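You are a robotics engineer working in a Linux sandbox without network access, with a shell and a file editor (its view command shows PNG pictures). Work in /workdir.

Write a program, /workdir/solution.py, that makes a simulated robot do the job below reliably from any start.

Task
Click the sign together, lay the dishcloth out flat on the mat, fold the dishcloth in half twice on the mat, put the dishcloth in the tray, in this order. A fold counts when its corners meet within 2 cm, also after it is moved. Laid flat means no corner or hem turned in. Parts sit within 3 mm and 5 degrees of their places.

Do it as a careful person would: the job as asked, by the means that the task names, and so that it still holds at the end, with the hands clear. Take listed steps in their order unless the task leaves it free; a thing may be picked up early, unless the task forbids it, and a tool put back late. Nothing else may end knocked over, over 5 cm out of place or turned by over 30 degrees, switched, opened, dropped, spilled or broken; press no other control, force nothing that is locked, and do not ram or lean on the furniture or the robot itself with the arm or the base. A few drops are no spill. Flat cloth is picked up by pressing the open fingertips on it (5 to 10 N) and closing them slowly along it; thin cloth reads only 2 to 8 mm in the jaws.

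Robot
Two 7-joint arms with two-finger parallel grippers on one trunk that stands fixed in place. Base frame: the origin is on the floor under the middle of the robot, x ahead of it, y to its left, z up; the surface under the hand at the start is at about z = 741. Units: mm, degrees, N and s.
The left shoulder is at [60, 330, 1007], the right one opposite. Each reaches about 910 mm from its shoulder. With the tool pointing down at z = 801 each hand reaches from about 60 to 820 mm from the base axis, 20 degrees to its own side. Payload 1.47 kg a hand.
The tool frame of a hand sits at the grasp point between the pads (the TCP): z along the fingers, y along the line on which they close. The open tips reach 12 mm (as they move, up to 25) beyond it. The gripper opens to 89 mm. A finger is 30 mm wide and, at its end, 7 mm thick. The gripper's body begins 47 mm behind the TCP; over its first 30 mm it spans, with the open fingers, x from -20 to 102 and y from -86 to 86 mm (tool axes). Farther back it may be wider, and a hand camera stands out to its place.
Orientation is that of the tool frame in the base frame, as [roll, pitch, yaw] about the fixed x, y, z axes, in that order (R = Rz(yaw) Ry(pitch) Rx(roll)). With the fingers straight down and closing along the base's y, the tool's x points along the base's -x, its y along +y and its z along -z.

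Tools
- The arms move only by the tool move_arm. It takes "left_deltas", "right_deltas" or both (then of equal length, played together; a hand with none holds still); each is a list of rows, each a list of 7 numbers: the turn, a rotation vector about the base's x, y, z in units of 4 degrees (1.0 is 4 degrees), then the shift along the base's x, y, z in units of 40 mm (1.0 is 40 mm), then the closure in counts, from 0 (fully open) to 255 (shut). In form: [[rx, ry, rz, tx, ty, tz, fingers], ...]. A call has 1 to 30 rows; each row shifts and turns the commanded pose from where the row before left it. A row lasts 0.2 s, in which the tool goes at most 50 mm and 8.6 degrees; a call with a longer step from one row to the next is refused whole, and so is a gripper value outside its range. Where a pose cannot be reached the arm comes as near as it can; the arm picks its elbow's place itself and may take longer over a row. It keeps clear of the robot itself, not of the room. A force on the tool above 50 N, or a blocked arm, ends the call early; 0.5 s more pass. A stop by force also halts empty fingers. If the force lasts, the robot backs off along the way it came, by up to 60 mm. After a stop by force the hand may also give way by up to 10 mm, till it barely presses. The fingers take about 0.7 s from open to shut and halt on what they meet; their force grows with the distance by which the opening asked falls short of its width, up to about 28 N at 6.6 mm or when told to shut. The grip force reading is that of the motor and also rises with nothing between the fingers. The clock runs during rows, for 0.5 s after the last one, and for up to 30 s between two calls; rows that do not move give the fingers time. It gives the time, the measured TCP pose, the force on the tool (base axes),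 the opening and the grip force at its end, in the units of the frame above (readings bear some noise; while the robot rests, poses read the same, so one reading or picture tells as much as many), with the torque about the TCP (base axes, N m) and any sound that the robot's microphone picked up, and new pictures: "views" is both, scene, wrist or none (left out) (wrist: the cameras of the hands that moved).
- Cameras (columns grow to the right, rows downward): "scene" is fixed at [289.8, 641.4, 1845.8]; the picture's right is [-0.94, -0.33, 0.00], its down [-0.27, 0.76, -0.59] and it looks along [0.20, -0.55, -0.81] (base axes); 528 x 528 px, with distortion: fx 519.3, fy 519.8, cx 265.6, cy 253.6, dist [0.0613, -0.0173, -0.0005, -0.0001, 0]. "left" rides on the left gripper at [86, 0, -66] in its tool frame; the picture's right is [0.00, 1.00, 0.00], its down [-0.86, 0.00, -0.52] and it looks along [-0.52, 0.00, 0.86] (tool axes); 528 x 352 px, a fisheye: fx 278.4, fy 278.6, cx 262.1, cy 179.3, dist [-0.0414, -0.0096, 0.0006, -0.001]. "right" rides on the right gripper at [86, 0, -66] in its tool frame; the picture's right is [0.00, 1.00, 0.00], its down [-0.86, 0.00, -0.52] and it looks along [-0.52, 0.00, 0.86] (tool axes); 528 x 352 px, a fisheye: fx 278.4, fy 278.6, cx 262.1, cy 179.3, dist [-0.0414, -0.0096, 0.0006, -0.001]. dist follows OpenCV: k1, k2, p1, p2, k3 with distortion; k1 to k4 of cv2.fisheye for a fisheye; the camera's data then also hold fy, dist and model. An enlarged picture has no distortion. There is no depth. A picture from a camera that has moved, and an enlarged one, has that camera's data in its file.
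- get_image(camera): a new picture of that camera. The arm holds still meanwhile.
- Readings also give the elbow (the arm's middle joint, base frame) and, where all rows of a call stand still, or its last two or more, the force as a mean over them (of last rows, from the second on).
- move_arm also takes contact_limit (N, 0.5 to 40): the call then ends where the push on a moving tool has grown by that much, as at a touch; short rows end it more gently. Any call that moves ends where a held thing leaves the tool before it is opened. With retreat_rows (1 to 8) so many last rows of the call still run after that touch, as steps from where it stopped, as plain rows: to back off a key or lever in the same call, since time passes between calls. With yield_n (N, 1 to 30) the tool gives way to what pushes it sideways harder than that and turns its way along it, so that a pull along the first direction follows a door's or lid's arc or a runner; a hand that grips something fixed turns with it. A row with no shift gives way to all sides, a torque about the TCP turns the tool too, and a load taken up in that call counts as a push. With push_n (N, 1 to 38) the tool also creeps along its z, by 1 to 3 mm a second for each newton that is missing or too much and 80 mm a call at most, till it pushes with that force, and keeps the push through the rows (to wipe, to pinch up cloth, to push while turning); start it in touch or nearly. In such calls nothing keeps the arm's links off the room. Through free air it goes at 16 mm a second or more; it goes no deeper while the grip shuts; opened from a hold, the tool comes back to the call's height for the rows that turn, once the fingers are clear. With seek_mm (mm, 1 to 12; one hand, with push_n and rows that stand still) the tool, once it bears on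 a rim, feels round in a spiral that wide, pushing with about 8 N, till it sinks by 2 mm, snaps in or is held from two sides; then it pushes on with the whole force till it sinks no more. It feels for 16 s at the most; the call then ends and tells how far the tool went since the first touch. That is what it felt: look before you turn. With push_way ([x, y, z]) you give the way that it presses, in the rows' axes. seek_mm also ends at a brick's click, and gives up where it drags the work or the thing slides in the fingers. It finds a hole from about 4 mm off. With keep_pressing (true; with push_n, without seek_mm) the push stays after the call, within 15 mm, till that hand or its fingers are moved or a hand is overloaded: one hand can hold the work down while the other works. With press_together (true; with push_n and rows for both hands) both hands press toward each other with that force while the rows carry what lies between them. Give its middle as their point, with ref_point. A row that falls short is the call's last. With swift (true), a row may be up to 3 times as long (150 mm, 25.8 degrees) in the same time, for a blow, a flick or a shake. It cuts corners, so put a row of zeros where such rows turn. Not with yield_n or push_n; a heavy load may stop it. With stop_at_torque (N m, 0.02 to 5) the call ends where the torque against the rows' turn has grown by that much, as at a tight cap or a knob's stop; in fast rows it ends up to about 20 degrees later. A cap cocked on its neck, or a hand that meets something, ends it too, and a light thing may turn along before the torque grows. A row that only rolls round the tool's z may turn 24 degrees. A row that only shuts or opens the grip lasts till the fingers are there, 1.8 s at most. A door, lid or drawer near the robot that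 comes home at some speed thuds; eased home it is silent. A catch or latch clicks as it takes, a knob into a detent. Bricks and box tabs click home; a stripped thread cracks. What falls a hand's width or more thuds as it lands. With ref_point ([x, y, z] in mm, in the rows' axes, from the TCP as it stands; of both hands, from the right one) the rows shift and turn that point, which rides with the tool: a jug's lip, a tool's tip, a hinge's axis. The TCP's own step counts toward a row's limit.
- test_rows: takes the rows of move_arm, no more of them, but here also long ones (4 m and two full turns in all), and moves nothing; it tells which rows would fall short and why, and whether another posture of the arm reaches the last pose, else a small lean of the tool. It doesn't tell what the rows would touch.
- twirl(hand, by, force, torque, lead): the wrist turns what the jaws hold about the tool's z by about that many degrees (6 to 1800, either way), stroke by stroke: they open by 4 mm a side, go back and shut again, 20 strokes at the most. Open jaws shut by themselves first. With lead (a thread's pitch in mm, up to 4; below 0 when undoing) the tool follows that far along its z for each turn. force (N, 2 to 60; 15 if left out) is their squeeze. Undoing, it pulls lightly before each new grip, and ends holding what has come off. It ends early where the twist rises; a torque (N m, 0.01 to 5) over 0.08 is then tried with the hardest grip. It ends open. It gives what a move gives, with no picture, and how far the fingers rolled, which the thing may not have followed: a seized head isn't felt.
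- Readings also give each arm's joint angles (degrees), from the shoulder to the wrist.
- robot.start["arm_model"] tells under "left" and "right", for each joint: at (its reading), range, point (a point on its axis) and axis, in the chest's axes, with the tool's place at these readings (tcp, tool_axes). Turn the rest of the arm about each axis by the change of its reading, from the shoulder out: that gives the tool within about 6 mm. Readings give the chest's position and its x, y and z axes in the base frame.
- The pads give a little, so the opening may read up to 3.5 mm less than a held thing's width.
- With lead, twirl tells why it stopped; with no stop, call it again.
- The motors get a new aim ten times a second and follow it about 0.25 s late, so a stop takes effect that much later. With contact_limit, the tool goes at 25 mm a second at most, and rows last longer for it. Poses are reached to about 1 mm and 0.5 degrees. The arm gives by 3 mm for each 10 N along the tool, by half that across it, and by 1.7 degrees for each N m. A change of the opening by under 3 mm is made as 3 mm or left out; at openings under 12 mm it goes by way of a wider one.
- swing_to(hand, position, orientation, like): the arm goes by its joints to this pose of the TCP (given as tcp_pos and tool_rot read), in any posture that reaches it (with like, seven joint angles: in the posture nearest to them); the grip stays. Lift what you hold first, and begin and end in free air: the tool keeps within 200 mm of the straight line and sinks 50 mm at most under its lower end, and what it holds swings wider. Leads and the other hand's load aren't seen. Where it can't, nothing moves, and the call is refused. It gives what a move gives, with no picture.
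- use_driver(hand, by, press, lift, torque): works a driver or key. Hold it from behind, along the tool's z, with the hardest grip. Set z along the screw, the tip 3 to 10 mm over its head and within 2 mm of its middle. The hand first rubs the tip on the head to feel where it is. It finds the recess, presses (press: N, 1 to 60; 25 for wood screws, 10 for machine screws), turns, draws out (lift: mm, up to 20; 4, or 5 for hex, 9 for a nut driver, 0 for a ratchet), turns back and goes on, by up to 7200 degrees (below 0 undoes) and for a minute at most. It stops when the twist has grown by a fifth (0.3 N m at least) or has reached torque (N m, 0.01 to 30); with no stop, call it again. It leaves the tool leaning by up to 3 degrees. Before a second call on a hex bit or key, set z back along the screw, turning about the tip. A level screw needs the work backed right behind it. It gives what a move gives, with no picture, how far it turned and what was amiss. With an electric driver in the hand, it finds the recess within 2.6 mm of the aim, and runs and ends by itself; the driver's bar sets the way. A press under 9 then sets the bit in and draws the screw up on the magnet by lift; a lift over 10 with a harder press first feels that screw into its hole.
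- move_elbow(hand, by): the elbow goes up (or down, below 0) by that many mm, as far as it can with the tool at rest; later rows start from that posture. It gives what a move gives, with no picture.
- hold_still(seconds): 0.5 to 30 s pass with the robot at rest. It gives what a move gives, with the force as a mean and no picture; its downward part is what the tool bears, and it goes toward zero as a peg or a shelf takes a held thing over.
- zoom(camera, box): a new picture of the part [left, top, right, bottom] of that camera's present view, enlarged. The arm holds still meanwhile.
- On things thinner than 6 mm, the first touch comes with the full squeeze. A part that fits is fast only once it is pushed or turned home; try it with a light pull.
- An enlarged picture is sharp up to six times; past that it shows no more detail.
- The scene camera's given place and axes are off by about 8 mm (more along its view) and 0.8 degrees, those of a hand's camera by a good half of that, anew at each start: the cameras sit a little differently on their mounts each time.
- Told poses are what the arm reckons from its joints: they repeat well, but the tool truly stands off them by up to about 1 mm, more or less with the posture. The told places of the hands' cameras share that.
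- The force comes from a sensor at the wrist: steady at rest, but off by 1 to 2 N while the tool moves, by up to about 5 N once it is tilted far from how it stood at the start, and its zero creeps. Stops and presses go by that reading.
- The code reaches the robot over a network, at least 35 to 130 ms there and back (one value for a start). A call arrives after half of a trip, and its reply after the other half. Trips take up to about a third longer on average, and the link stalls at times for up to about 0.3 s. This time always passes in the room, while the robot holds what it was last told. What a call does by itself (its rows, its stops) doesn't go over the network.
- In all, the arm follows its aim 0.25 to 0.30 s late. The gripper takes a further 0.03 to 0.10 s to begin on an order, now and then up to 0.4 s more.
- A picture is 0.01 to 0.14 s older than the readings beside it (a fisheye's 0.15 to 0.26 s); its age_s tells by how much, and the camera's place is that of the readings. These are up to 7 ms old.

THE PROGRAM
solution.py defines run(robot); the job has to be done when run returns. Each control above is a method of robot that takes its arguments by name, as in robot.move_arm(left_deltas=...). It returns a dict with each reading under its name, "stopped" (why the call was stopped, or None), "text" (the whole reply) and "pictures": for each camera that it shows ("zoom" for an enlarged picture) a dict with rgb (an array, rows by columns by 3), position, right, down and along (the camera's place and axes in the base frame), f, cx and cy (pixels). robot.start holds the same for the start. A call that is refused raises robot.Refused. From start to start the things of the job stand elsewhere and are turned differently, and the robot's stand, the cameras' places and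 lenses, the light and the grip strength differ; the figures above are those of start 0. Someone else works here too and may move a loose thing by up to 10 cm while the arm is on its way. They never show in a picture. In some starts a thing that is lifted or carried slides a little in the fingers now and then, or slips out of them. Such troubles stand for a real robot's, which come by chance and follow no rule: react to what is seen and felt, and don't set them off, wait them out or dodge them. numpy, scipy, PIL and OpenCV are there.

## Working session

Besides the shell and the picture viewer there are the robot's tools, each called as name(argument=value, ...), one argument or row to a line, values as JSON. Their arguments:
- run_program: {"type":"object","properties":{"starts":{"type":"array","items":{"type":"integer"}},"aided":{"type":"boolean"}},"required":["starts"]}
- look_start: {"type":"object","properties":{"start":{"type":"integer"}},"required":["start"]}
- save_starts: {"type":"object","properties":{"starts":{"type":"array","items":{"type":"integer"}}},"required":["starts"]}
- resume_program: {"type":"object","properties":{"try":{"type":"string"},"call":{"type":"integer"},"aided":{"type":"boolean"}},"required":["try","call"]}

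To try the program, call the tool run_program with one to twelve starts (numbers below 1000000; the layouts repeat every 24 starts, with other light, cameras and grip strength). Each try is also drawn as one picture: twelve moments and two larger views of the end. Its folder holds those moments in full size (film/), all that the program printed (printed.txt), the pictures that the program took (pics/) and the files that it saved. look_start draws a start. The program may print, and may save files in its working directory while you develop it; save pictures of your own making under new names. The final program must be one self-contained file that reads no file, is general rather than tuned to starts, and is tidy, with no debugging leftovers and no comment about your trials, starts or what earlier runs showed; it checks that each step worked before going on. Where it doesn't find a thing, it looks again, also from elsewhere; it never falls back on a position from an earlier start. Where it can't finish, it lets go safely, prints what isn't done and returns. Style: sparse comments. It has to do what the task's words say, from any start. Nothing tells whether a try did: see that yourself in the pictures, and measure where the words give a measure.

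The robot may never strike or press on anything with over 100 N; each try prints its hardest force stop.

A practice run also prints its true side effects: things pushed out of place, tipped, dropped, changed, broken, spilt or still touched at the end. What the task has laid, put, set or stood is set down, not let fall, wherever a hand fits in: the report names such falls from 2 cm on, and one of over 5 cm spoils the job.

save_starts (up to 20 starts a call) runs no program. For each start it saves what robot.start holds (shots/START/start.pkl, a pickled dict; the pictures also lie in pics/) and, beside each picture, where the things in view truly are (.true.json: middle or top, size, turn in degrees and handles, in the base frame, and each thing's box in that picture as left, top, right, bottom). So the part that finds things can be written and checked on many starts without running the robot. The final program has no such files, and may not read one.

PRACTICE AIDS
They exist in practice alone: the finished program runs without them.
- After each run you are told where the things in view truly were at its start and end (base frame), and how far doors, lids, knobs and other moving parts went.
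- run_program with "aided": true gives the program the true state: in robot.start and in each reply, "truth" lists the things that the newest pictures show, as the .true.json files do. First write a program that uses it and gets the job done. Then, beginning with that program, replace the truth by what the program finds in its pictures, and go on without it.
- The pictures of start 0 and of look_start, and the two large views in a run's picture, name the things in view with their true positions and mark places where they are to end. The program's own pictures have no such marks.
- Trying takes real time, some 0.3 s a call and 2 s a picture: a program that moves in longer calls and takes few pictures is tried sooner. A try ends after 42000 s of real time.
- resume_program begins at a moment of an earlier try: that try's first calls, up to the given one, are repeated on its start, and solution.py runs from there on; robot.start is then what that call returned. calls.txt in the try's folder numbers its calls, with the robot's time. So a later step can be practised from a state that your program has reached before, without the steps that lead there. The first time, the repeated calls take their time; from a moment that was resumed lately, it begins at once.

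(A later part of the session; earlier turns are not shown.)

View /workdir/tmp/a.png

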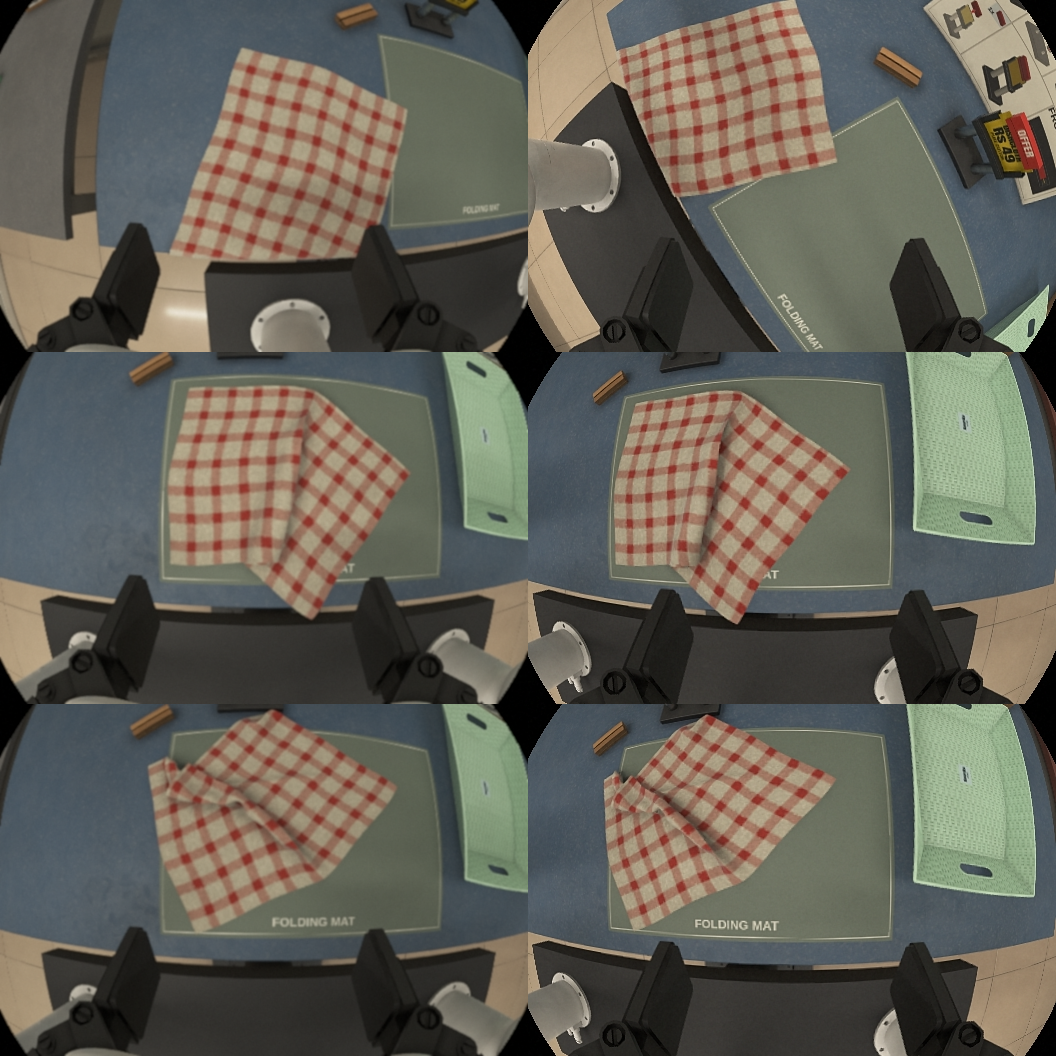

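```bash
cd /workdir && cat src/i_fold.py src/j_main.py; tail -32 runs/158_start179/log.txt | cut -c1-220
```

```text
# ---------------------------------------------------------------- folding

DOWN = [0, 0, -1]
END_BITE = 44


def ease(n):
    return (1 - cos(180 * ramp(n))) / 2


def strip_place(rig):
    """Place and direction for the first fold: in easy reach, pointing at the tray, and so far from it that a hand gets at its end."""
    first = rig.mat[0] + X * np.clip(CFG['px'] - rig.mat[0][0], -30, 30)
    yaw = np.clip(bearing(first - X * 22 - tray_goal(rig.tray, first)), 90 - CFG['al'], 90 + CFG['al'])
    places = first + np.outer(range(0, 91, 5), Y)
    shapes = rig.right.shape(places - heading(yaw) * 188 + Z * tip(52), np.tile(tool(yaw - 90), (len(places), 1, 1)), 52)
    return places[np.minimum(rig.clearance(shapes, floor=False), 12).argmax()], yaw


def tray_goal(tray, p):
    """The point on the tray's long axis, near its middle, that is best reached from p."""
    return tray.centre + tray.R[:, 0] * np.clip((p - tray.centre) @ tray.R[:, 0], -CFG['gx'], CFG['gx'])


def fold_track(p, R, middle, goal, way, twist, hang=151):
    """Lifts the cloth till it hangs and lays it down, dragging the hem at first so that it trails."""
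    lay = polyline([(-hang - 30, hang), (-hang - 15, hang - 20), (60 - hang, hang - 50), (-3, 11), (-2, 10)], 16)
    top = goal - way * (hang + 30)
    centres = ([(middle + Z * hang * t, 0) for t in (0, *ramp(12))]
               + [(middle + (top - middle) * t + Z * hang, t) for t in (*ease(14), 1, 1, 1)]
               + [(goal + way * d + Z * z, 1) for d, z in (*lay, (0, 7))])
    return [(centre + turn(Z, twist * t) @ (p - middle), turn(Z, twist * t) @ R) for centre, t in centres]


def bear_on(hands, push):
    """Presses the open fingertips down and rolls each tool till both its fingers bear alike."""
    idle = [(hand.force, hand.torque) for hand in hands]
    tools = [hand.aim_R for hand in hands]
    for rows in (8, 5, 5, 5, 5):
        together(hands, [[(None, R, None)] * rows for R in tools], push_n=push, push_way=DOWN)
        axes, levers = [np.cross(R[:, 1], Z) for R in tools], []
        for hand, (force, torque), axis in zip(hands, idle, axes):
            load = hand.force - force
            levers.append((1000 * (hand.torque - torque) @ axis - tip(hand.opening) * load @ hand.R[:, 1]) / max(load[2], 3))
        dbg2('level', np.round(levers))  #dbg
        if np.abs(levers).max() < 4:
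            break
        tools = [turn(axis, np.clip(lever, -35, 35) * push / 260) @ R for axis, lever, R in zip(axes, levers, tools)]


def pinch(hands, opening):
    together(hands, [[(None, None, None)] * 3] * len(hands))
    bear_on(hands, 8)
    closing = [(None, None, opening * (1 - t)) for t in ramp(10)] + [(None, None, 0)] * 2
    together(hands, [closing] * len(hands), push_n=8, push_way=DOWN)
    dbg2('pinch', [float(hand.width) for hand in hands])  #dbg
    if min(hand.width for hand in hands) < 1.2:
        together(hands, [[(hand.aim_p + Z * 6, None, w) for w in (20, 40, 50, 50)] for hand in hands])
        rise(hands)
        raise Failed("the cloth was not pinched")


def fold_lengthwise(rig, cloth, place, yaw):
    """Pinches both ends of the middle line, lifts the cloth till it hangs double and lays it down toward the robot."""
    ends = (cloth.corners[1] + cloth.corners[2]) / 2, (cloth.corners[0] + cloth.corners[3]) / 2
    middle, along = (ends[0] + ends[1]) / 2, unit(ends[0] - ends[1])
    way, choices = heading(yaw + 90), []
    for hand, end in zip(rig.hands, ends):
        p = end - along * hand.sign * 22 + Z * tip(50)
        tracks = [fold_track(p, tool(bearing(along) + spin), middle, place + way * 70, way, yaw - bearing(along)) for spin in (0, 180)]
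        choices.append(stances(hand, tracks, 50, marks=12))
    pair = best_pair(*choices)
    hands = approach(pair, 50)
    pinch(hands, 50)
    together(hands, [[(p, R, None) for p, R in stance.track[1:]] for stance in pair])
    dbg2('held', [float(h.width) for h in hands])  #dbg
    together(hands, [[(hand.aim_p + way * w / 2, None, w) for w in (10, 20, 30, 40, 50, 50)] for hand in hands])
    rise(hands)


def scoop(stance, outward, bite, thickness, widths):
    """Takes all layers at an edge: one finger holds them down while the other, bearing on the mat, sweeps them up.

    The grip counts if the fingers then stand between the two widths.
    """
    hand, opening, R, axis = stance.hand, bite + 8, stance.track[0][1], np.cross(outward, Z)
    roll, push = np.degrees(thickness / (opening + 7)), 11
    approach([stance], opening)
    hand.play(hand.line(R=turn(axis, -roll) @ R) + [(None, None, None)] * 3)
    force, torque = hand.force, hand.torque
    for _ in range(5):
        together([hand], [[(None, turn(axis, -roll) @ R, None)] * 6], push_n=push)
        load = hand.force - force
        miss = 0.08 * (opening + 7) - (1000 * (hand.torque - torque) @ axis - tip(opening) * load @ outward) / max(load[2], 3)
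        dbg2('miss %.1f roll %.2f' % (miss, roll), hand.p, load)  #dbg
        if abs(miss) < 4:
            break
        roll += np.clip(miss, -20, 20) * push / 220
    start = hand.aim_p
    sweep = [(start - outward * opening / 2 * t, turn(axis, -roll - 2.2 * t) @ R, opening * (1 - t)) for t in ramp(10)]
    together([hand], [sweep + [(None, None, 0)] * 6], push_n=push)
    low = hand.aim_p
    w = float(hand.width)  #dbg
    together([hand], [hand.line(low + Z * 30 - outward * 3, R, step=8) + [(None, None, None)] * 2])
    dbg('scoop', w, float(hand.width))  #dbg
    if not widths[0] < hand.width < widths[1]:
        together([hand], [hand.line(low + Z * 10, step=8) + [(low + Z * 10 + outward * w / 2, None, w) for w in range(14, 85, 14)]])
        rise([hand])
        raise Failed("the layers of the cloth were not taken evenly")


def flip_track(p, R, along, goal, pull):
    """Draws the scooped end back and carries it over; there one finger stays put while the end unrolls, then brushes over it."""
    lifted = p + along * (END_BITE / 2 + 7) + Z * 30
    begin = lifted - along * (pull + min(21, 3 * pull))
    end = goal - along * (END_BITE + CFG['d1']) + Z * (16 + tip(0))
    drag = [lifted + (begin - lifted) * t for t in ease(8)]
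    arc = [begin + (end - begin) * s + Z * 120 * sin(180 * t) for s, t in zip(ease(28), ramp(28))]
    release = [end + along * w / 2 for w in (12, 20, 30, 40, 50, 60, 70, 70)]
    brush = [end + along * (35 + d) - Z * z for d, z in polyline([(0, 0), (10, 16 - CFG['zb']), (42, 16 - CFG['zb']), (54, 0)], 9)]
    return [(q, R) for q in (p, *drag, *arc, *release, *brush)]


def far_end(hand, place):
    """The strip's left end, which the camera of the lifting hand sees near the given place."""
    stub = Cloth(bare_chart(hand.rig, [hand.eye.wide()], place[1] - 110), (110, 141))
    dbg('far', hand.side, round(float(stub.match), 2), stub.yaw, fmt(stub.end(1) - place))  #dbg
    return stub.end(1) if stub.match > 0.6 and norm(stub.end(1) - place) < 30 else place


def fold_across(rig, strip, widths):
    """Scoops up the right end, draws the strip onto the mat and turns that end over onto the other; returns where the cloth then lies."""
    along, across, end = strip.R[:, 0], strip.R[:, 1], strip.end(1)
    p = strip.end(-1) + along * (END_BITE / 2 - 4) + Z * (tip(END_BITE + 8) + 2)
    pull = np.clip((end - rig.mat[0]) @ along - 205, 0, 70)
    end = end - along * pull
    tracks = [flip_track(p, tool(bearing(along) + spin), along, end, pull) for spin in (90, -90)]
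    stance = easiest([stance for hand in rig.hands for stance in stances(hand, tracks, END_BITE + 8, marks=16)])
    hand = stance.hand
    scoop(stance, -along, END_BITE, 2.2, widths)
    together([hand], [[(p, R, None) for p, R in stance.track[1:23]]])
    QUIETLY(laid, rig, 'top %.0f' % pull, np.cross(Z, along), along)  #dbg
    shift = along * ((far_end(hand, end) - end) @ along) + across * (0.14 * pull - CFG['sh'])
    openings = [None] * 14 + [12, 20, 30, 40, 50, 60] + [70] * 20
    rows = [(p + shift * min(1, i / 8), R, w) for i, ((p, R), w) in enumerate(zip(stance.track[23:], openings))]
    for phase in (rows[:14], rows[14:22], rows[22:]):
        together([hand], [phase])
        QUIETLY(laid, rig, {id(rows[0]): 'down', id(rows[14]): 'open'}.get(id(phase[0]), 'brushed'), np.cross(Z, along), along)  #dbg
    rise([hand])
    return end + shift - along * 100


def pat(rig, quarter, local, push):
    """Presses the shut fingertips on a place of the folded cloth, which flattens its bends there."""
    p = quarter.point(local) + Z * (tip(0) + 22)
    tracks = [[(p - Z * down, tool(quarter.yaw + spin)) for down in (0, 18)] for spin in (90, -90)]
    hands = approach([easiest([stance for hand in rig.hands for stance in stances(hand, tracks, 0, marks=2)])], 0)
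    together(hands, [hands[0].line(p - Z * 12, step=3)])
    together(hands, [[(None, None, None)] * 12], push_n=push, push_way=DOWN)
    rise(hands)


def smooth(rig, quarter):
    """Flattens the corners, which the grip has left bent, and the spine, where the next grip goes."""
    pat(rig, quarter, quarter.corner((1, -1)) + (-14, 14), CFG['pn'])
    pat(rig, quarter, (quarter.edge(0, -1, CFG['so'], 25) + 7, CFG['so']), CFG['iron'])


# ---------------------------------------------------------------- putting the cloth away

def see_tray(rig):
    """Places the tray afresh and returns a chart of it."""
    rig.left.park()
    tray = rig.tray
    views = [view for d in (-70, 70) for view in look_down(rig.right, at(tray.centre, TABLE) + tray.R[:, 0] * d)]
    views = views or look_down(rig.right, at(tray.centre, TABLE) + (-60, 90, 0))
    if not views:
        raise Failed("no camera can be brought over the tray")
    find_tray(rig, Chart(views))
    return Chart(views, rig.tray.centre - (210, 130, 0), rig.tray.centre + (210, 130, 0))


def ways_over(tray, p, outward):
    """Tracks that draw the cloth by its spine over the tray's rim and lay it on the floor behind.

    On the way the fingers point ahead, which leaves the top layer slack, so that the rim does not shift it.
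    """
    across = tray.R[:, 1]
    goal = tray_goal(tray, p)
    ahead, length = unit(at(goal - p, 0)), norm(at(goal - p, 0))
    rim = length - 137 / abs(ahead @ across)
    way = polyline([(0, 30), (max(5, rim - 130), 35), (max(10, rim - 50), CFG['H']), (rim + CFG['Hs'], CFG['H']), (length + CFG['dx'], 24)], CFG['v'])
    for spin, lean in itertools.product((90, -90), (36, 28, 20, 12)):
        R, axis, twist = tool(bearing(outward) + spin), np.cross(Z, ahead), wrap(bearing(ahead) - bearing(outward))
        track = []
        leans = np.r_[CFG['ln'] * np.minimum(1, np.arange(1, len(way) - 1) / 7), CFG['ln'] + (lean - CFG['ln']) * ramp(14)]
        for i, ((s, z), leaning) in enumerate(zip([*way, *way[-1:].repeat(12, 0)], leans)):
            now = turn(axis, leaning) @ turn(Z, twist * min(1, (i + 1) / 10)) @ R
            track.append((at(p, MAT) + ahead * s + Z * z - now[:, 2] * tip(0), now))
        parted = track[-1][0] + turn(axis, lean) @ -ahead * 14
        leaving = [(parted + ahead * 35 * t + Z * 60 * t * t, now) for t in ramp(8)]
        yield [(p, R), *track, *leaving], (45 - lean) / 3


def put_away(rig, quarter, bite):
    """Scoops up the spine, which lies toward the tray, and draws the cloth in."""
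    hand, outward = rig.right, -quarter.R[:, 0]
    p = quarter.point((quarter.edge(0, -1, CFG['so'], 25), CFG['so'])) - outward * (bite / 2 - 4) + Z * (tip(bite + 8) + 2)
    tracks, drawbacks = zip(*ways_over(rig.tray, p - outward * (bite / 2 + 7) + Z * 30, outward))
    stance = easiest(stances(hand, [[(p, track[0][1]), *track] for track in tracks], 34, np.array(drawbacks), 24))
    dbg2('way', stance.cost.round(1), stance.track[-1][1][:, 2], 'heading %.0f' % bearing(stance.track[-9][0] - p))  #dbg
    scoop(stance, outward, bite, 3.4, (2.65, 20))
    rows = [(p, R, None) for p, R in stance.track[2:]]
    laid(rig, 's', np.cross(outward, Z), -outward)  #dbg
    together([hand], [rows[:-8]])
    QUIETLY(laid, rig, 'c', np.cross(outward, Z), -outward)  #dbg
    up = hand.aim_R[:, 1] * np.sign(hand.aim_R[2, 1])
    together([hand], [[(hand.aim_p + up * (w - 6) / 2, None, w) for w in (14, 22, 34, 34)] + rows[-8:]])
    rise([hand])
    hand.move(at(rig.tray.centre, 960), tool(bearing(hand.aim_R[:, 0])))


# ---------------------------------------------------------------- the job

def persist(rig, step, *arguments):
    """Runs a step, which begins by looking, until it has worked."""
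    for attempt in range(3):
        try:
            return step(rig, attempt, *arguments)
        except Failed as why:
            print(f"Trying again: {why}.")
            back_off(rig)
    raise Hopeless("it failed three times")


def first_fold(rig, attempt):
    cloth = lay_out(rig, rig.mat[0] + Y * (0 if attempt else 350))
    rig.left_to_do.pop("laying the cloth out", None)
    with contextlib.suppress(Failed):
        see_tray(rig)
    place, yaw = strip_place(rig)
    dbg('place', fmt(place - rig.mat[0]), round(yaw)); ORDER[:] = [ORDER[i] for i in (1, 2, 3, 0)]  #dbg
    fold_lengthwise(rig, cloth, place, yaw)
    return place


def second_fold(rig, attempt, place):
    strip = see_cloth(rig, place, HALF)
    report(rig, strip, 'strip')  #dbg
    if not strip.is_neat(0.88 - 0.03 * attempt):
        raise Failed("the first fold is not neat")
    return fold_across(rig, strip, (1.7, 20) if attempt else (4.55, 12))


def into_tray(rig, attempt, place):
    see_tray(rig)
    quarter = see_cloth(rig, place, QUARTER)
    report(rig, quarter, 'quarter'); rig.right.eye.zoom(quarter.p, 260)  #dbg
    if not quarter.is_neat(0.88 - 0.03 * attempt):
        raise Failed("the second fold is not neat")
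    smooth(rig, quarter)
    quarter = see_cloth(rig, place, QUARTER)
    report(rig, quarter, 'quarter')  #dbg
    rig.left_to_do.pop("folding the cloth", None)
    put_away(rig, quarter, CFG['bite'] + 3 * attempt)


def check_tray(rig, attempt):
    laid = Cloth(see_tray(rig), QUARTER)
    report(rig, laid, 'tray'); rig.right.eye.zoom(laid.p, 300)  #dbg
    if laid.match < 0.7:
        raise Hopeless("the cloth does not lie folded in the tray")


def withdraw(rig):
    """Sets down whatever is still held and takes the hands away."""
    for hand in rig.hands:
        with contextlib.suppress(Failed):
            if hand.held:
                put_aside(hand)
    for hand in rig.hands * 2:
        with contextlib.suppress(Failed):
            back_off(rig)
            hand.park()


def do_sign(rig):
    build_sign(rig)
    rig.left_to_do.pop("clicking the sign together")


def do_cloth(rig):
    place = persist(rig, first_fold)
    place = persist(rig, second_fold, place)
    persist(rig, into_tray, place)
    persist(rig, check_tray)
    rig.left_to_do.pop("putting the cloth in the tray")


def run(robot):
    rig = Rig(robot)
    rig.left_to_do = dict.fromkeys(("clicking the sign together", "laying the cloth out", "folding the cloth", "putting the cloth in the tray"))
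    try:
        survey(rig)
        do_sign(rig)
        keep(rig); sign_report(rig)  #dbg
        do_cloth(rig)
    except (Failed, Hopeless) as why:
        print(f"Stopped: {why}.")
    withdraw(rig)
    print(f"Not done: {'; '.join(rig.left_to_do)}." if rig.left_to_do else "Done.")
#398 strip [[51,205,1],[52,207,3],[106,-187,3],[101,-194,2]]
#398 strip m0.92 a0.98 yaw 97 B-T left,right [1,-2] [6,-6]
#406 miss 15.9 roll 2.14 [ 478.9 -125.6  765.8] [-2.9  2.1 11.5]
#407 miss 5.6 roll 2.93 [ 479.2 -126.2  765.8] [-2.7  0.5 11.1]
#408 miss 8.1 roll 3.21 [ 479.2 -126.2  765.8] [-2.5  0.3 11.2]
#409 miss -0.4 roll 3.62 [ 479.2 -127.4  765.8] [-1.6 -0.5 12. ]
#411 scoop 7.2 3.2
#413 FAILED the layers of the cloth were not taken evenly < scoop fold_across second_fold persist do_cloth
#423 strip [[53,197,1],[53,199,3],[97,-190,4],[90,-162,12]]
#423 strip m0.89 a0.96 yaw 97 B-T left,right [0,-2] [4,29]
#431 miss 23.0 roll 2.14 [ 476.6 -115.   765.8] [-2.7  2.  11.7]
#432 miss 14.5 roll 3.14 [ 476.7 -115.9  765.7] [-1.2 -0.4 10.6]
#433 miss 0.8 roll 3.86 [ 476.7 -116.8  765.6] [-1.7 -0.7 10.5]
#435 scoop 7.6 3.6
#437 top 0 [[0,-1,-2],[15,-223,133],[10,-193,144]] y198
#439 far left 0.97 94.5 [-4,0,0]
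#441 down [[1,-2,-2],[-11,-72,11],[-4,-57,19]] y199
#443 open [[0,-2,-2],[-3,16,5],[-7,-41,5]] y200
#445 brushed [[0,-2,-2],[-3,17,5],[-4,-22,3]] y226
#453 tray sure 0.88 [ 568. -368.  740.] -3.5
#464 quarter [[38,224,1],[38,226,3],[39,243,8],[45,206,6]]
#464 quarter m0.91 a0.97 yaw 102 [[0,-2,-2],[-5,16,5],[-3,-21,3]] SPREAD 38
#494 quarter [[39,224,1],[39,226,3],[39,243,3],[46,207,7]]
#494 quarter m0.94 a0.99 yaw 102 [[0,-2,-2],[-4,17,0],[-3,-20,4]] SPREAD 37
#494 way 15.0 [-0.02  0.21 -0.98] heading -84
#499 miss -3.7 roll 4.87 [460.1  90.5 767.3] [-2.7 -3.3 10.3]
#501 scoop 5.6 3.6
#502 s [[0,-1,-2],[-6,17,1],[-17,-7,3]] y224
#506 c [[0,-7,-4],[-11,6,17],[-19,-2,7]] y-313
#517 tray sure 0.65 [ 568. -368.  740.] -3.5
#518 tray [[116,-319,4],[114,-312,9],[123,-305,26],[133,-310,16]]
#518 tray m0.90 a0.95 yaw 90 [[-2,-7,-5],[-9,7,17],[-19,2,7]] SPREAD 27
```

```bash
cd /workdir && cat src/a_core.py
```

```text
"""Click the price sign together, then lay out, fold twice and put away the dishcloth."""
import collections
import contextlib
import copy
import functools
import itertools
import re

import cv2
import numpy as np
from scipy.optimize import least_squares
from scipy.spatial.transform import Rotation

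X, Y, Z = np.eye(3)
TABLE = 740.0
MAT = 741.0


class Failed(Exception):
    """A step did not work."""


class Hopeless(Exception):
    """Trying again will not help."""


# ---------------------------------------------------------------- geometry

def unit(v):
    v = np.asarray(v, float)
    return v / np.linalg.norm(v, axis=-1, keepdims=True)


def norm(v):
    return np.linalg.norm(v, axis=-1)


def sin(deg):
    return np.sin(np.radians(deg))


def cos(deg):
    return np.cos(np.radians(deg))


def wrap(deg, period=360):
    return (deg + period / 2) % period - period / 2


def heading(deg):
    return np.array([cos(deg), sin(deg), 0.0])


def bearing(v):
    return np.degrees(np.arctan2(v[1], v[0]))


def at(p, z):
    return np.array([p[0], p[1], z], float)


def turn(axis, deg):
    return Rotation.from_rotvec(unit(axis) * np.radians(deg)).as_matrix()


def turn_between(R0, R1):
    return Rotation.from_matrix(R1 @ R0.T).as_rotvec(degrees=True)


def tool(azimuth, tilt=0.0, roll=0.0):
    """Fingers down, camera side toward the azimuth; a positive tilt points them to that side."""
    return turn(Z, azimuth) @ turn(Y, -tilt) @ turn(X, roll) @ np.diag([1.0, -1.0, -1.0])


def tip(width):
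    """How far the fingertips reach beyond the TCP at this opening."""
    return 12 + 13 * np.sqrt(max(0.0, 1 - (width / 89) ** 2))


def ramp(n):
    return np.arange(1, n + 1) / n


def polyline(points, step):
    points = np.array(points, float)
    s = np.r_[0, np.cumsum(norm(np.diff(points, axis=0)))]
    marks = ramp(int(np.ceil(s[-1] / step))) * s[-1]
    return np.stack([np.interp(marks, s, column) for column in points.T], 1)


class Box:
    def __init__(self, centre, R, size):
        self.centre, self.R, self.half = np.array(centre, float), R, np.array(size, float) / 2

    def lattice(self):
        return block(*np.outer(self.half, np.linspace(-1, 1, 7))) @ self.R.T + self.centre

    def distance(self, points):
        d = np.abs((points - self.centre) @ self.R) - self.half
        return norm(np.maximum(d, 0)) + np.minimum(d.max(-1), 0)

    def hides(self, origin, points, margin):
        start, ways = (origin - self.centre) @ self.R, (points - origin) @ self.R + 1e-9
        a, b = (-self.half - margin - start) / ways, (self.half + margin - start) / ways
        enter, leave = np.minimum(a, b).max(-1), np.maximum(a, b).min(-1)
        return (enter < leave) & (enter < 1) & (enter > 0)


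def boxed(pieces, p, R):
    return [Box(p + R @ (piece.min(0) + piece.max(0)) / 2, R, np.ptp(piece, axis=0)) for piece in pieces]


def balls_in(low, high, radius):
    """Spheres (x, y, z, r) that line the inside of a box."""
    low, high = np.array(low) + radius, np.array(high) - radius
    axes = [np.linspace(a, b, 1 + int(np.ceil(abs(b - a) / (1.6 * radius) - 1e-6))) for a, b in zip(low, high)]
    return np.array([(*p, radius) for p in itertools.product(*axes)])


@functools.lru_cache(None)
def hand_shape(width):
    w, t = width / 2, tip(width)
    linkage = [(x, w + y, t - z, 10) for x in (-4, 4) for y, z in ((10, 46), (22, 55), (34, 64), (42 - w / 5, 68 + w / 4))]
    finger = np.vstack([balls_in((-15, w, t - 14), (15, w + 7, t), 3.5),
                        balls_in((-15, w, t - 44), (15, w + 14, t - 13), 7), linkage])
    body = np.vstack([balls_in((-24, -51, -75), (24, 51, -46), 12),
                      balls_in((-36, -52, -175), (36, 52, -70), 26),
                      balls_in((-54, -18, -122), (-30, 18, -80), 12),
                      balls_in((76, -20, -102), (110, 20, -60), 14),
                      [(45, 0, -115, 12), (65, 0, -103, 12), (0, 0, -200, 44), (0, 0, -245, 48)]])
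    return np.vstack([finger, finger * [1, -1, 1, 1], body])


# ---------------------------------------------------------------- kinematics

class Chain:
    """Batched kinematics of one arm, from the model that the robot tells."""

    def __init__(self, start, side):
        model = start["arm_model"][side]
        origin, axes = np.array(start["chest position"]), np.array(start["chest axes"])
        self.zero, self.limits = np.array(model["at"]), np.array(model["range"])
        self.points = np.array(model["point"]) @ axes + origin
        self.axes = unit(np.array(model["axis"]) @ axes)
        self.tcp = np.array(model["tcp"]) @ axes + origin
        self.frame = Rotation.from_matrix((np.array(model["tool_axes"]) @ axes).T).as_matrix()
        self.skew = np.array([np.cross(np.eye(3), a) for a in self.axes])
        self.shoulder, self.balked = self.points[0], np.empty((0, 7))

    def forward(self, q):
        d = np.radians(q - self.zero)[..., None, None]
        turns = np.eye(3) + np.sin(d) * self.skew + (1 - np.cos(d)) * (self.skew @ self.skew)
        R, t = np.tile(np.eye(3), (len(q), 1, 1)), np.zeros((len(q), 3))
        points, axes = np.empty((2, len(q), 7, 3))
        for i in range(7):
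            points[:, i], axes[:, i] = R @ self.points[i] + t, R @ self.axes[i]
            R = R @ turns[:, i]
            t = points[:, i] - R @ self.points[i]
        return R @ self.tcp + t, R @ self.frame, points, axes

    def linearise(self, q, p, R):
        p0, R0, points, axes = self.forward(q)
        error = np.c_[p - p0, 200 * Rotation.from_matrix(R @ R0.swapaxes(1, 2)).as_rotvec()]
        return error, np.concatenate([np.cross(axes, p0[:, None] - points), 200 * axes], 2)

    def solve(self, p, R, q, relax=30):
        """Joint angles and a strain figure (above 10: out of reach) for each pose, starting from q."""
        weight = np.array([0, 0, 60, 0, 20, 0, 3.0])
        for i in range(relax + 12):
            error, Jt = self.linearise(q, p, R)
            error *= np.minimum(1, 120 / (norm(error) + 1e-9))[:, None]
            pull = weight * (i < relax)
            step = np.linalg.solve(Jt @ Jt.swapaxes(1, 2) + np.diag(pull + 40),
                                   Jt @ error[..., None] - (pull * np.radians(q))[..., None])[..., 0]
            q = np.clip(q + np.clip(np.degrees(step), -20, 20), self.limits[:, 0] + 3, self.limits[:, 1] - 3)
        error, Jt = self.linearise(q, p, R)
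        margin = np.minimum(q - self.limits[:, 0], self.limits[:, 1] - q)
        agility = np.linalg.svd(Jt, compute_uv=False)[:, -1]
        strain = ((q[:, 2] / 50) ** 2 + (q[:, 4] / 70) ** 2 + (q[:, 6] / 170) ** 2
                  + (np.maximum(0, 25 - margin) ** 2).sum(1) / 80
                  + (np.maximum(0, 50 - q[:, 3]) / 9) ** 2 + (np.maximum(0, 50 - agility) / 18) ** 2
                  + 5 * (np.abs(q[:, None] - self.balked).max(2) < 10).sum(1))
        return q, strain + np.where(norm(error) > 1, 100 + norm(error), 0)

    def postures(self, p, R):
        """The most relaxed posture, elbow up, for each pose."""
        p, R = np.reshape(p, (-1, 3)), np.reshape(R, (-1, 3, 3))
        out = p - 240 * R[:, :, 2] - self.shoulder
        base = np.degrees(np.arctan2(out[:, 1], out[:, 0])) * self.axes[0, 2].round()
        seeds = np.array([(0, 10, 0, 105, q5, q6, q7) for q5, q6 in ((0, 60), (0, -40), (50, 40), (-50, 40))
                          for q7 in (-110, 0, 110)], float)
        q = np.tile(seeds, (len(p), 1))
        q[:, 0] = np.repeat(base, len(seeds))
        q, strain = self.solve(np.repeat(p, len(seeds), 0), np.repeat(R, len(seeds), 0), q)
        best = strain.reshape(len(p), -1).argmin(1) + np.arange(len(p)) * len(seeds)
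        return q[best], strain[best]

    def links(self, q):
        """Spheres along the base, the upper arm and the cranked forearm."""
        points, axes = self.forward(q)[2:]
        shoulder, elbow, wrist = points[:, 1], points[:, 3], points[:, 4]
        crank = wrist - axes[:, 4] * ((wrist - elbow) * axes[:, 4]).sum(1, keepdims=True) * 0.7
        balls = [np.c_[a + (b - a) * t, np.full(len(q), radius)] for a, b, radius, count
                 in ((shoulder - Z * 200, shoulder, 76.0, 2), (shoulder, elbow, 66.0, 4), (elbow, crank, 58.0, 2), (crank, wrist, 52.0, 4))
                 for t in ramp(count)]
        return np.stack(balls, 1)


# ---------------------------------------------------------------- motion

class Rig:
    """The robot with its latest readings and what is known to stand around it."""

    def __init__(self, robot):
        self.robot, self.reading, self.settled, self.rows_played = robot, robot.start, False, 0
        self.fixtures, self.parts = {"unseen": [Box((950, 0, TABLE + 130), np.eye(3), (460, 1400, 260))]}, []
        self.trunk = Box((-35, 0, 1100), np.eye(3), (140, 340, 720))
        self.mat, self.tray, self.low, self.high, self.doubted, self.dragged = None, None, None, None, [], []
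        self.strayed, self.uncovered, self.clicks, self.fumbles = False, False, 0, 0
        self.left, self.right = self.hands = Hand(self, "left"), Hand(self, "right")

    def call(self, control, **arguments):
        try:
            reply = getattr(self.robot, control)(**arguments)
        except self.robot.Refused as why:
            raise Failed(f"{control} was refused: {why}") from None
        if "left_tcp_pos" in reply:
            self.reading, self.settled = reply, control == "hold_still"
        self.clicks += "snap" in reply["text"]
        return reply

    disturbed = property(lambda self: self.strayed or self.uncovered or any(part.fumbled > 1 for part in self.parts))

    def all(self, kind):
        return [part for part in self.parts if type(part) is kind]

    def settle(self):
        """Pictures lag behind the readings, so they only count once the arms have come to rest."""
        if not self.settled:
            self.call("hold_still", seconds=0.8)

    def play(self, tracks, **options):
        """Runs (position, orientation, opening) rows for each hand; None keeps a value. Returns why it stopped."""
        for first in range(0, len(next(iter(tracks.values()))), 30):
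            before = {hand: (hand.aim_p, hand.aim_R) for hand in tracks}
            rows = {hand.side + "_deltas": [hand.row(*pose) for pose in track[first:first + 30]]
                    for hand, track in tracks.items()}
            try:
                stopped = self.call("move_arm", views="none", **rows, **options)["stopped"]
            except Failed:
                for hand, aim in before.items():
                    hand.aim_p, hand.aim_R = aim
                raise
            self.rows_played = first + next((int(n) for n in re.findall(r"in row (\d+)", stopped or "")), 30)
            for hand in tracks:
                if stopped or "push_n" in options:
                    hand.aim_p = hand.p
                if stopped and norm(turn_between(hand.R, hand.aim_R)) > 1.5:
                    hand.aim_R = hand.R
            if stopped:
                return stopped
        return None

    def clearance(self, balls, ignore=(), floor=True):
        """Least gap between each set of spheres and the room."""
        gap = balls[..., 2] - TABLE if floor else np.full(balls.shape[:-1], 999.0)
        loose = [part.boxes() for part in self.parts if part not in ignore and not part.holder]
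        for box in itertools.chain([self.trunk], *self.fixtures.values(), *loose):
            gap = np.minimum(gap, box.distance(balls[..., :3]))
        return (gap - balls[..., 3]).min(-1)


class Hand:
    def __init__(self, rig, side):
        self.rig, self.side = rig, side
        self.sign = 1 if side == "left" else -1
        self.chain = Chain(rig.robot.start, side)
        self.aim_p, self.aim_R = self.p, self.R
        self.opening = 0.0 if self.read("finger_force") > 10 else float(self.width)
        self.held, self.squeezed = None, 0.0
        self.eye = Eye(self)

    def read(self, name):
        return np.array(self.rig.reading[f"{self.side}_{name}"], float)

    p = property(lambda self: self.read("tcp_pos"))
    R = property(lambda self: Rotation.from_euler("xyz", self.read("tool_rot"), degrees=True).as_matrix())
    q = property(lambda self: self.read("joint angles"))
    width = property(lambda self: self.read("gripper_width"))
    force = property(lambda self: self.read("ft_force"))
    torque = property(lambda self: self.read("wrist_torque"))
    other = property(lambda self: self.rig.right if self.sign > 0 else self.rig.left)

    def outward(self, p):
        return bearing(p - self.chain.shoulder)

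    def row(self, p, R, opening):
        p = self.aim_p if p is None else np.array(p, float)
        R = self.aim_R if R is None else R
        self.opening = self.opening if opening is None else float(opening)
        row = [*turn_between(self.aim_R, R) / 4, *(p - self.aim_p) / 40, np.clip(255 * (1 - self.opening / 89), 0, 255)]
        self.aim_p, self.aim_R = p, R
        return [float(v) for v in row]

    def play(self, track, **options):
        return self.rig.play({self: track}, **options)

    def line(self, p=None, R=None, opening=None, step=25.0, rows=None):
        p = self.aim_p if p is None else np.array(p, float)
        spin = np.zeros(3) if R is None else turn_between(self.aim_R, R)
        rows = rows or int(max(1, np.ceil(norm(p - self.aim_p) / step), np.ceil(norm(spin) / 6)))
        return [(self.aim_p + (p - self.aim_p) * t,
                 Rotation.from_rotvec(spin * t, degrees=True).as_matrix() @ self.aim_R, opening) for t in ramp(rows)]

    def move(self, p=None, R=None, opening=None, step=25.0, rest=0):
        """A straight move through free air, which has to arrive; it sinks slowly, since a stop takes effect late."""
        p, R = self.aim_p if p is None else p, self.aim_R if R is None else R
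        step = min(step, 8 / max(0.01, -unit(p - self.aim_p + 1e-9)[2]))
        for _ in range(2):
            stopped = self.play(self.line(p, R, opening, step) + [(None, None, None)] * rest)
            if stopped:
                break
            if norm(self.p - p) < 3 and norm(turn_between(self.R, R)) < 2:
                return
            self.aim_p, self.aim_R = self.p, self.R
        raise Failed(f"the {self.side} hand did not arrive: {stopped or 'out of reach'}")

    def grip(self, opening):
        if opening != self.opening:
            self.play([(None, None, opening)] + [(None, None, None)] * (2 if opening == 0 else 0))

    def shape(self, p, R, opening):
        balls = np.vstack([hand_shape(round(float(opening))), *([self.held.balls()] if self.held else [])])
        centres = np.einsum("nij,kj->nki", np.reshape(R, (-1, 3, 3)), balls[:, :3]) + np.reshape(p, (-1, 1, 3))
        return np.concatenate([centres, np.broadcast_to(balls[:, 3:], (*centres.shape[:2], 1))], 2)

    def body(self, q, opening):
        p, R = self.chain.forward(q)[:2]
        return np.concatenate([self.shape(p, R, opening), self.chain.links(q)], 1)

    def room(self, q, opening, ignore=(), alone=False):
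        """Least gap to the room and, unless that is going to make way, to the other arm in each posture."""
        mine = self.body(q, opening)
        if alone:
            return self.rig.clearance(mine, ignore)
        theirs = self.other.body(self.other.q[None], self.other.width)[0]
        large, theirs = mine[:, mine[0, :, 3] > 10], theirs[theirs[:, 3] > 10]
        apart = norm(large[:, :, None, :3] - theirs[:, :3]) - large[:, :, None, 3] - theirs[:, 3]
        return np.minimum(self.rig.clearance(mine, ignore), apart.min((1, 2)) - 30)

    def routes(self, goal):
        """Ways to the goal in joint space: straight, with the arm raised, with the base turning apart, and by detours."""
        start, base = self.q, np.arange(7) == 0
        ups = [np.array([0, -lift, 0, fold, 0, 0, 0.0]) for lift, fold in ((12, 0), (20, 15), (32, 20), (45, 35))]
        detours = (start + goal) / 2 + np.random.default_rng(0).normal(size=(80, 7)) * np.linspace(12, 40, 80)[:, None]
        vias = [[start + up, goal + up] for up in ups] + [[via] for via in (np.where(base, start, goal), np.where(base, goal, start), *detours)]
        return [[start, goal]] + [[start, *np.clip(via, *(self.chain.limits + [6, -6]).T), goal] for via in vias]

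    def route(self, goal):
        """The first way that keeps well clear, or else the clearest."""
        ends, best = self.room(np.array([self.q, goal]), self.width).min(), (-np.inf, None)
        for i, via in enumerate(self.routes(goal)):
            gap = self.room(polyline(via, 4), self.width).min()
            if gap > best[0]:
                best = gap, via
            if best[0] > min(30 if i < 4 else 15, ends - 2):
                break
        if best[0] < min(6, ends - 2):
            dbg2('route', self.q.round(), goal.round(), self.other.q.round(), best[0], ends)  #dbg
            raise Failed(f"no clear way for the {self.side} arm")
        return best[1]

    def swing(self, q):
        """Goes to a posture along the joints' straight line, in parts that the robot takes as given."""
        start = self.q
        p = self.chain.forward(start + (q - start) * np.linspace(0, 1, 13)[:, None])[0]
        bulge = norm(p - np.linspace(p[0], p[-1], 13)).max()
        if bulge > 120 or p[:, 2].min() < min(p[0, 2], p[-1, 2]) - 30:
            self.swing((start + q) / 2)
            return self.swing(q)
        p, R = (v[0] for v in self.chain.forward(q[None])[:2])
        try:
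            stopped = self.rig.call("swing_to", hand=self.side, position=p.tolist(), like=q.tolist(),
                                    orientation=Rotation.from_matrix(R).as_euler("xyz", degrees=True).tolist())["stopped"]
        except Failed:
            if np.abs(q - start).max() < 25:
                raise
            self.swing((start + q) / 2)
            return self.swing(q)
        self.aim_p, self.aim_R = (self.p, self.R) if stopped else (p, R)
        if stopped:
            raise Failed(f"the {self.side} arm was stopped: {stopped}")

    def go(self, p, R, q=None):
        if q is None:
            (q,), (strain,) = self.chain.postures(p, R)
            if strain > 100:
                raise Failed(f"the {self.side} arm cannot reach {np.round(p)}")
        if np.abs(q - self.q).max() < 12 and self.room(polyline([self.q, q + 1e-3], 3), self.width).min() > 10:
            return self.move(p, R)
        try:
            for posture in self.route(q)[1:]:
                self.swing(posture)
        except Failed:
            self.chain.balked = np.vstack([self.chain.balked, q])
            raise

    def home_in(self, p, R):
        """Corrects for the play in the joints."""
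        self.move(p, R, step=10, rest=2)
        if norm(self.p - p) > 0.4:
            self.move(self.aim_p + p - self.p, rest=2)

    def park(self):
        p = np.array([330, self.sign * 600, 1010.0])
        if norm(self.p - p) > 20:
            self.go(p, tool(self.outward(p)))
```

```bash
cd /workdir && sed -n '505,517p;527,537p' runs/158_start175/calls.txt | cut -c1-330; cat dev/e69.py; cat dev/cfgs.txt; grep -h "scoop" runs/15[5678]_start*/log.txt | cut -d' ' -f2- | awk 'NR>0{printf "%s/%s ",$2,$3} END{print ""}'; grep -c "not taken evenly" runs/15[5678]_start*/printed.txt | grep -v ":0"
```

```text
505 806.0 s get_image
506 806.9 s get_image
507 811.3 s swing_to
508 813.3 s move_arm
509 814.5 s swing_to
510 817.1 s swing_to
511 818.8 s swing_to
512 820.6 s swing_to
513 821.9 s move_arm
514 825.4 s swing_to
515 826.8 s swing_to
516 829.0 s swing_to
517 830.3 s move_arm
527 847.3 s get_image
528 851.6 s swing_to
529 852.9 s move_arm
530 854.9 s swing_to
531 856.7 s swing_to
532 859.2 s swing_to
533 861.0 s swing_to
534 862.3 s move_arm
535 866.3 s swing_to
536 868.3 s swing_to
537 869.6 s move_arm
def run(robot):
    global QUIET; c=CFG; QUIET=True
    rig=recall(robot); keep(rig); rig.left_to_do=collections.defaultdict(int,{"putting the cloth in the tray":0})
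    line=[l for l in open('/workdir/dev/cfgs.txt') if l.startswith(('%d '%rig.layout,'* '))][0].split(' ',1)[1].strip(); dbg2('CFG',line)
    c.update(eval('dict(%s)'%line))
    try: do_cloth(rig)
    except (Failed,Hopeless) as why: print('FAILED',why); peek(rig,'end')
72 H=110,Hs=125
75 H=110,Hs=125
76 H=110,Hs=125
77 H=110,Hs=125
78 H=100,Hs=135,ln=-18
79 H=100,Hs=135,ln=-18
80 H=100,Hs=135,ln=-18
82 H=100,Hs=135,ln=-18
85 H=80,Hs=80
86 H=80,Hs=80
94 H=80,Hs=80
95 H=80,Hs=80
6.0/6.0 3.6/3.6 8.4/6.5 3.1/2.8 8.9/6.5 3.2/3.2 7.9/5.2 3.6/3.2 6.7/5.9 7.6/3.9 6.0/5.7 4.5/3.9 7.2/6.5 3.6/3.2 8.4/6.8 4.0/3.6 8.3/6.5 3.1/3.1 6.5/6.1 3.2/3.2 8.4/6.5 6.5/3.2 7.5/4.8 6.5/3.1 8.9/6.3 3.6/3.3 6.3/5.3 6.3/3.3 7.1/6.1 4.1/3.1 8.4/6.9 6.4/3.2 8.1/6.3 6.9/3.3 8.0/7.2 3.6/3.6 8.7/6.0 3.9/3.6 6.0/4.8 3.2/3.2 7.1/6.5 3.1/2.8 9.8/9.4 the/layers 6.2/4.3 8.6/3.9 8.1/6.8 6.5/3.1 8.2/6.1 4.1/3.1 7.9/5.2 3.6/3.6 6.7/5.9 4.5/3.9 8.0/6.3 3.1/3.1 6.0/5.5 3.1/3.1 8.0/6.0 3.2/3.2 7.2/6.3 3.6/3.6 8.4/6.7 4.1/4.1 8.8/6.8 6.5/3.1 6.8/6.5 4.0/4.0 6.1/5.4 6.1/3.1 7.6/6.4 6.4/3.2 8.4/7.6 6.1/3.2 5.5/5.5 3.3/3.3 7.9/6.0 3.6/3.6 8.8/6.8 7.5/3.1 6.1/5.5 7.2/3.2 6.8/4.8 3.2/2.8 7.9/6.3 3.3/3.3 7.2/3.2 the/layers 7.6/3.6 5.6/3.6 7.6/6.4 3.2/3.2 
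runs/156_start94/printed.txt:1
runs/158_start179/printed.txt:1
```

```bash
cd /workdir && sed -n 1,87p src/dbg.py | cut -c1-240; sed -n 121,150p src/dbg.py | cut -c1-240
```

```text
# ======== development only
import pickle, time
np.set_printoptions(precision=2, suppress=True, linewidth=200)
LOG = []; CAP=1300; VERBOSE=False
_call = Rig.call
def _logged(self, control, **a):
    if len(LOG)>CAP: raise Hopeless("call cap")
    r = _call(self, control, **a); LOG.append(r)
    if r.get('stopped') and 'contact_limit' not in a and 'left the tool' not in r['stopped']:
        dbg2('STOP', r['stopped'][:150], *[(s[0], r[s+'_tcp_pos'], r[s+'_tool_rot'], r[s+'_ft_force'], r[s+'_wrist_torque'], np.round(r[s+'_joint angles']).tolist()) for s in ('left','right')])
    return r
Rig.call = _logged
def show(h, tag=''):
    r = h.rig.reading; s = h.side
    extra = ' / '.join(l for l in r['text'].split('\n') if l and not l.startswith(('left_', 'right_', 'chest', 'time', 'left joints', 'right joints')))
    print(tag, '#%d' % len(LOG), 't', r['time'], s[0], r[s + '_tcp_pos'], r[s + '_tool_rot'], 'F', r[s + '_ft_force'], 'T', r[s + '_wrist_torque'], 'w', r[s + '_gripper_width'], 'q', np.round(r[s + '_joint angles']).astype(int).tolist(), ex
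def truth(rig, name, say=True):
    for r in LOG[::-1] + [rig.robot.start]:
        t = [t for t in r.get('truth') or [] if t['name'] == name]
        if t:
            if say: print('  T', name, [(k.get('centre', k.get('top')), k.get('yaw'), k.get('tilt'), k.get('foot_top_z')) for k in t])
            return t
def dzoom(h, P, size):
    p, R = h.p, h.R
    Q = np.array([[0, 1, 0], [-.8567, 0, -.5158], [-.5158, 0, .8567]]) @ (R.T @ (P - p) - [86, 0, -66])
    r = np.hypot(Q[0], Q[1]) + 1e-9; th = np.arctan2(r, Q[2]); d = th * (1 - .0414 * th ** 2)
    u = 278 * d * Q[:2] / r + [264, 176]; hw = min(174, size / 2 / norm(Q) * 278); u = np.clip(u, hw, [528 - hw, 352 - hw])
    return h.rig.call('zoom', camera=h.side, box=[int(u[0] - hw), int(u[1] - hw), int(u[0] + hw), int(u[1] + hw)])['pictures']['zoom']
def dlook(P, yaw, elev, dist):
    R = tool(yaw, 90 - elev + 31)
    return np.array(P) - R @ [-.5158, 0, .8567] * dist - R @ [86, 0, -66], R
def nextcfg():
    import fcntl; lock=open('/workdir/dev/lock','w'); fcntl.flock(lock,fcntl.LOCK_EX)
    L = open('/workdir/dev/cfgs.txt').read().strip().split('\n'); open('/workdir/dev/cfgs.txt', 'w').write('\n'.join(L[1:]) + '\n'); print('CFG', L[0]); return eval('dict(%s)' % L[0])
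def true_part(t):
    cls={'sign foot':Foot,'sign post':Post,'card frame':Frame,'offer card':Card,'header clip':Clip}[t['name']]
    R=turn(Z,t['yaw'])
    if cls is Post and t['tilt']>45: R=R@turn(Y,90)
    if cls is Card: R=R@turn(X,-t['tilt'])
    q=cls(np.zeros(3),R); q.place(np.array(t['centre'],float)-R[:,2]*q.height/2,R)
    if cls in (Foot,Frame) and q.p[2]<745: q.place(at(q.p,TABLE),R)
    return q
def true_scene(rig,T):
    M=np.array(T['mat'][0]['top']); F=at(M+[225,100,0],740)
    rig.parts=[Foot(F,turn(Z,-90))]+[true_part(t) for n in ('sign post','card frame','offer card','header clip') for t in T[n]]
    c=T['offer card'][0]; rig.fixtures['block']=[Box(at(np.array(c['centre'])-heading(c['yaw']+90)*1.5,TABLE+10),turn(Z,c['yaw']),(76,28,20))]
    t=T['show tray'][0]; rig.tray=Box(at(t['top'],772),turn(Z,t['yaw']+90),(412,280,64)); rig.fixtures['tray']=walls(rig.tray)
    t=T['leaflet'][0] if 'leaflet' in T else dict(centre=F+[185,30,0],yaw=-90)
    c=np.array(t['centre'],float); R=turn(Z,t['yaw'])
    rig.fixtures['leaflet']=[Box(at(c,873)+R@[0,s*46,0],R@turn(X,s*19),(420,10,282)) for s in (1,-1)]
    return M
_measure=measure; SHOTS=[]; KEEP=False; KEEP_HUNT=True; MUTE=None
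def measure(rig,part,views,*a,**k):
    p0,R0=part.centre,part.R; before=part.pose; s=_measure(rig,part,views,*a,**k)
    if KEEP: pickle.dump(dict(name=part.name,before=before,after=part.pose,held=bool(part.holder),a=a,k=k,screens=[(b.centre,b.R,b.half*2) for b in screens(rig,part)],views=[({**v.picture,'rgb':cv2.imencode('.png',v.picture['rgb'])[1]},v.p,
    if MUTE is not None: MUTE.append(s)
    else: (dbg if s<.62 or norm(part.centre-p0)>3.5 else dbg2)('  meas m%d'%len(SHOTS),part.name,'sup %.2f'%s,part.centre.round(1),'d',(part.centre-p0).round(1),turn_between(R0,part.R).round(1))
    for v in views:
        im=(255*(v.rgb/255)**.7).astype(np.uint8); pts=np.vstack([outline(v,placed(m.look()[0],*m.pose),screens(rig,m),2)[0] for m in rig.parts if m.stands_on(part)])
        for u in v.project(pts): cv2.circle(im,tuple((u*8).round().astype(int).tolist()),11,(0,255,0),-1,shift=3)
        cv2.putText(im,'%d %s %.2f'%(len(LOG),part.name,s),(5,30),0,1,(255,0,255),2); cv2.imwrite('m%03d.jpg'%len(SHOTS),im[...,::-1]); SHOTS.append(0)
    return s
def all_truth(rig):
    T={}
    for r in [rig.robot.start]+LOG:
        for t in r.get('truth') or []: T.setdefault(t['name'],{})[tuple(np.round(np.array(t.get('centre',t.get('top')))/30)) if 'post' in t['name'] else 0]=t
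    return {k:list(v.values()) for k,v in T.items()}

def dbg2(*a): print('#%d'%len(LOG),*a,file=open('log.txt','a'))
def dbg(*a): dbg2(*a); QUIET or print('#%d'%len(LOG),*a)
QUIET=True
def _failed(self,*a):
    import traceback; dbg2('FAILED',*a,'<',' '.join(f.name for f in traceback.extract_stack()[-2:-7:-1])); Exception.__init__(self,*a)
Failed.__init__=_failed
_rec=recognise
def recognise(rig,part,eye):
    global MUTE
    MUTE=[]; ok=_rec(rig,part,eye); (dbg2 if ok else dbg)(' rec m%d'%len(SHOTS),part.name,ok,np.round(MUTE,2),part.centre.round()); MUTE=None
    return ok
def corners_true(rig,fresh=False):
    if fresh: rig.call('get_image',camera='scene')
    t=truth(rig,'dishcloth',False)
    return np.array(t[0]['own_corners'])[ORDER or [0,1,2,3]] if t else np.zeros((4,3))
def spread(C): return max(norm(a-c) for a in C for c in C)
def fmt(a): return str(np.round(a).astype(int).tolist()).replace(' ','')
ORDER=[]
    return rig
def fake_sign(rig):
    f=rig.all(Foot)[0]; rig.fixtures['sign']=[Box(f.p+Z*85,f.R,(96,22,170))]
CFG=dict(Hs=130,ln=-22,film=0,snap=0,hd=0,iron=8,w0=45,pn=6,bite=25,sh=3.5,zb=7,d1=17,pull=0,way=-1,H=105,dx=62,gx=65,px=530,al=12,v=12,so=-3)
def peek(rig,tag,zoom=None):
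    C=corners_true(rig,True); dbg(tag,fmt(C-rig.mat[0]),'spread %.0f'%spread(C) if spread(C)<100 else '')
    return C
def shot(rig,tag):
    if not CFG['pics']: return
    peek(rig,tag); pic=LOG[-1]['pictures']['scene']; v=View(pic,Z,np.eye(3),0); u=v.project(at(rig.mat[0],800)); u=np.clip(u,110,418)
    rig.call('zoom',camera='scene',box=[int(k) for k in (*(u-110),*(u+110))])
def trace(rig,tag,way,second):
    if second or not CFG['trace']: return
    C=corners_true(rig,True); a,b=rig.left.p,rig.right.p; u=unit(at(a-b,0)); d=(C-(a+b)/2)@u
    dbg2(tag,'hem %.1f'%d.mean(),fmt(d)); CFG.setdefault('hems',[]).append(round(d.mean(),1))
def scene_box(rig,P,hw):
    pic=[r for r in LOG if 'scene' in (r.get('pictures') or {})][-1]['pictures']['scene']; u=np.clip(View(pic,Z,np.eye(3),0).project(P),hw,528-hw)
    return [int(k) for k in (*(u-hw),*(u+hw))]
def laid(rig,tag,u,v):
    C=corners_true(rig,True)
    if not C.any(): return dbg(tag)
    dbg(tag,fmt((C[[0,2,3]]-C[1])@np.array([u,v,Z]).T),'y%.0f'%(C[1]-rig.mat[0])[1])
def QUIETLY(f,*a):
    global QUIET
    q,QUIET=QUIET,True; f(*a); QUIET=q
def sign_report(rig):
    T=rig.call('get_image',camera='scene').get('truth') or []
    f=[t for t in T if t['name']=='sign foot']
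    if f: dbg('SIGN',*[t['name'].split()[-1]+fmt(np.subtract(t['centre'],at(f[0]['centre'],0))) for t in T if t['name'] in ('sign post','card frame','offer card','header clip')])
```

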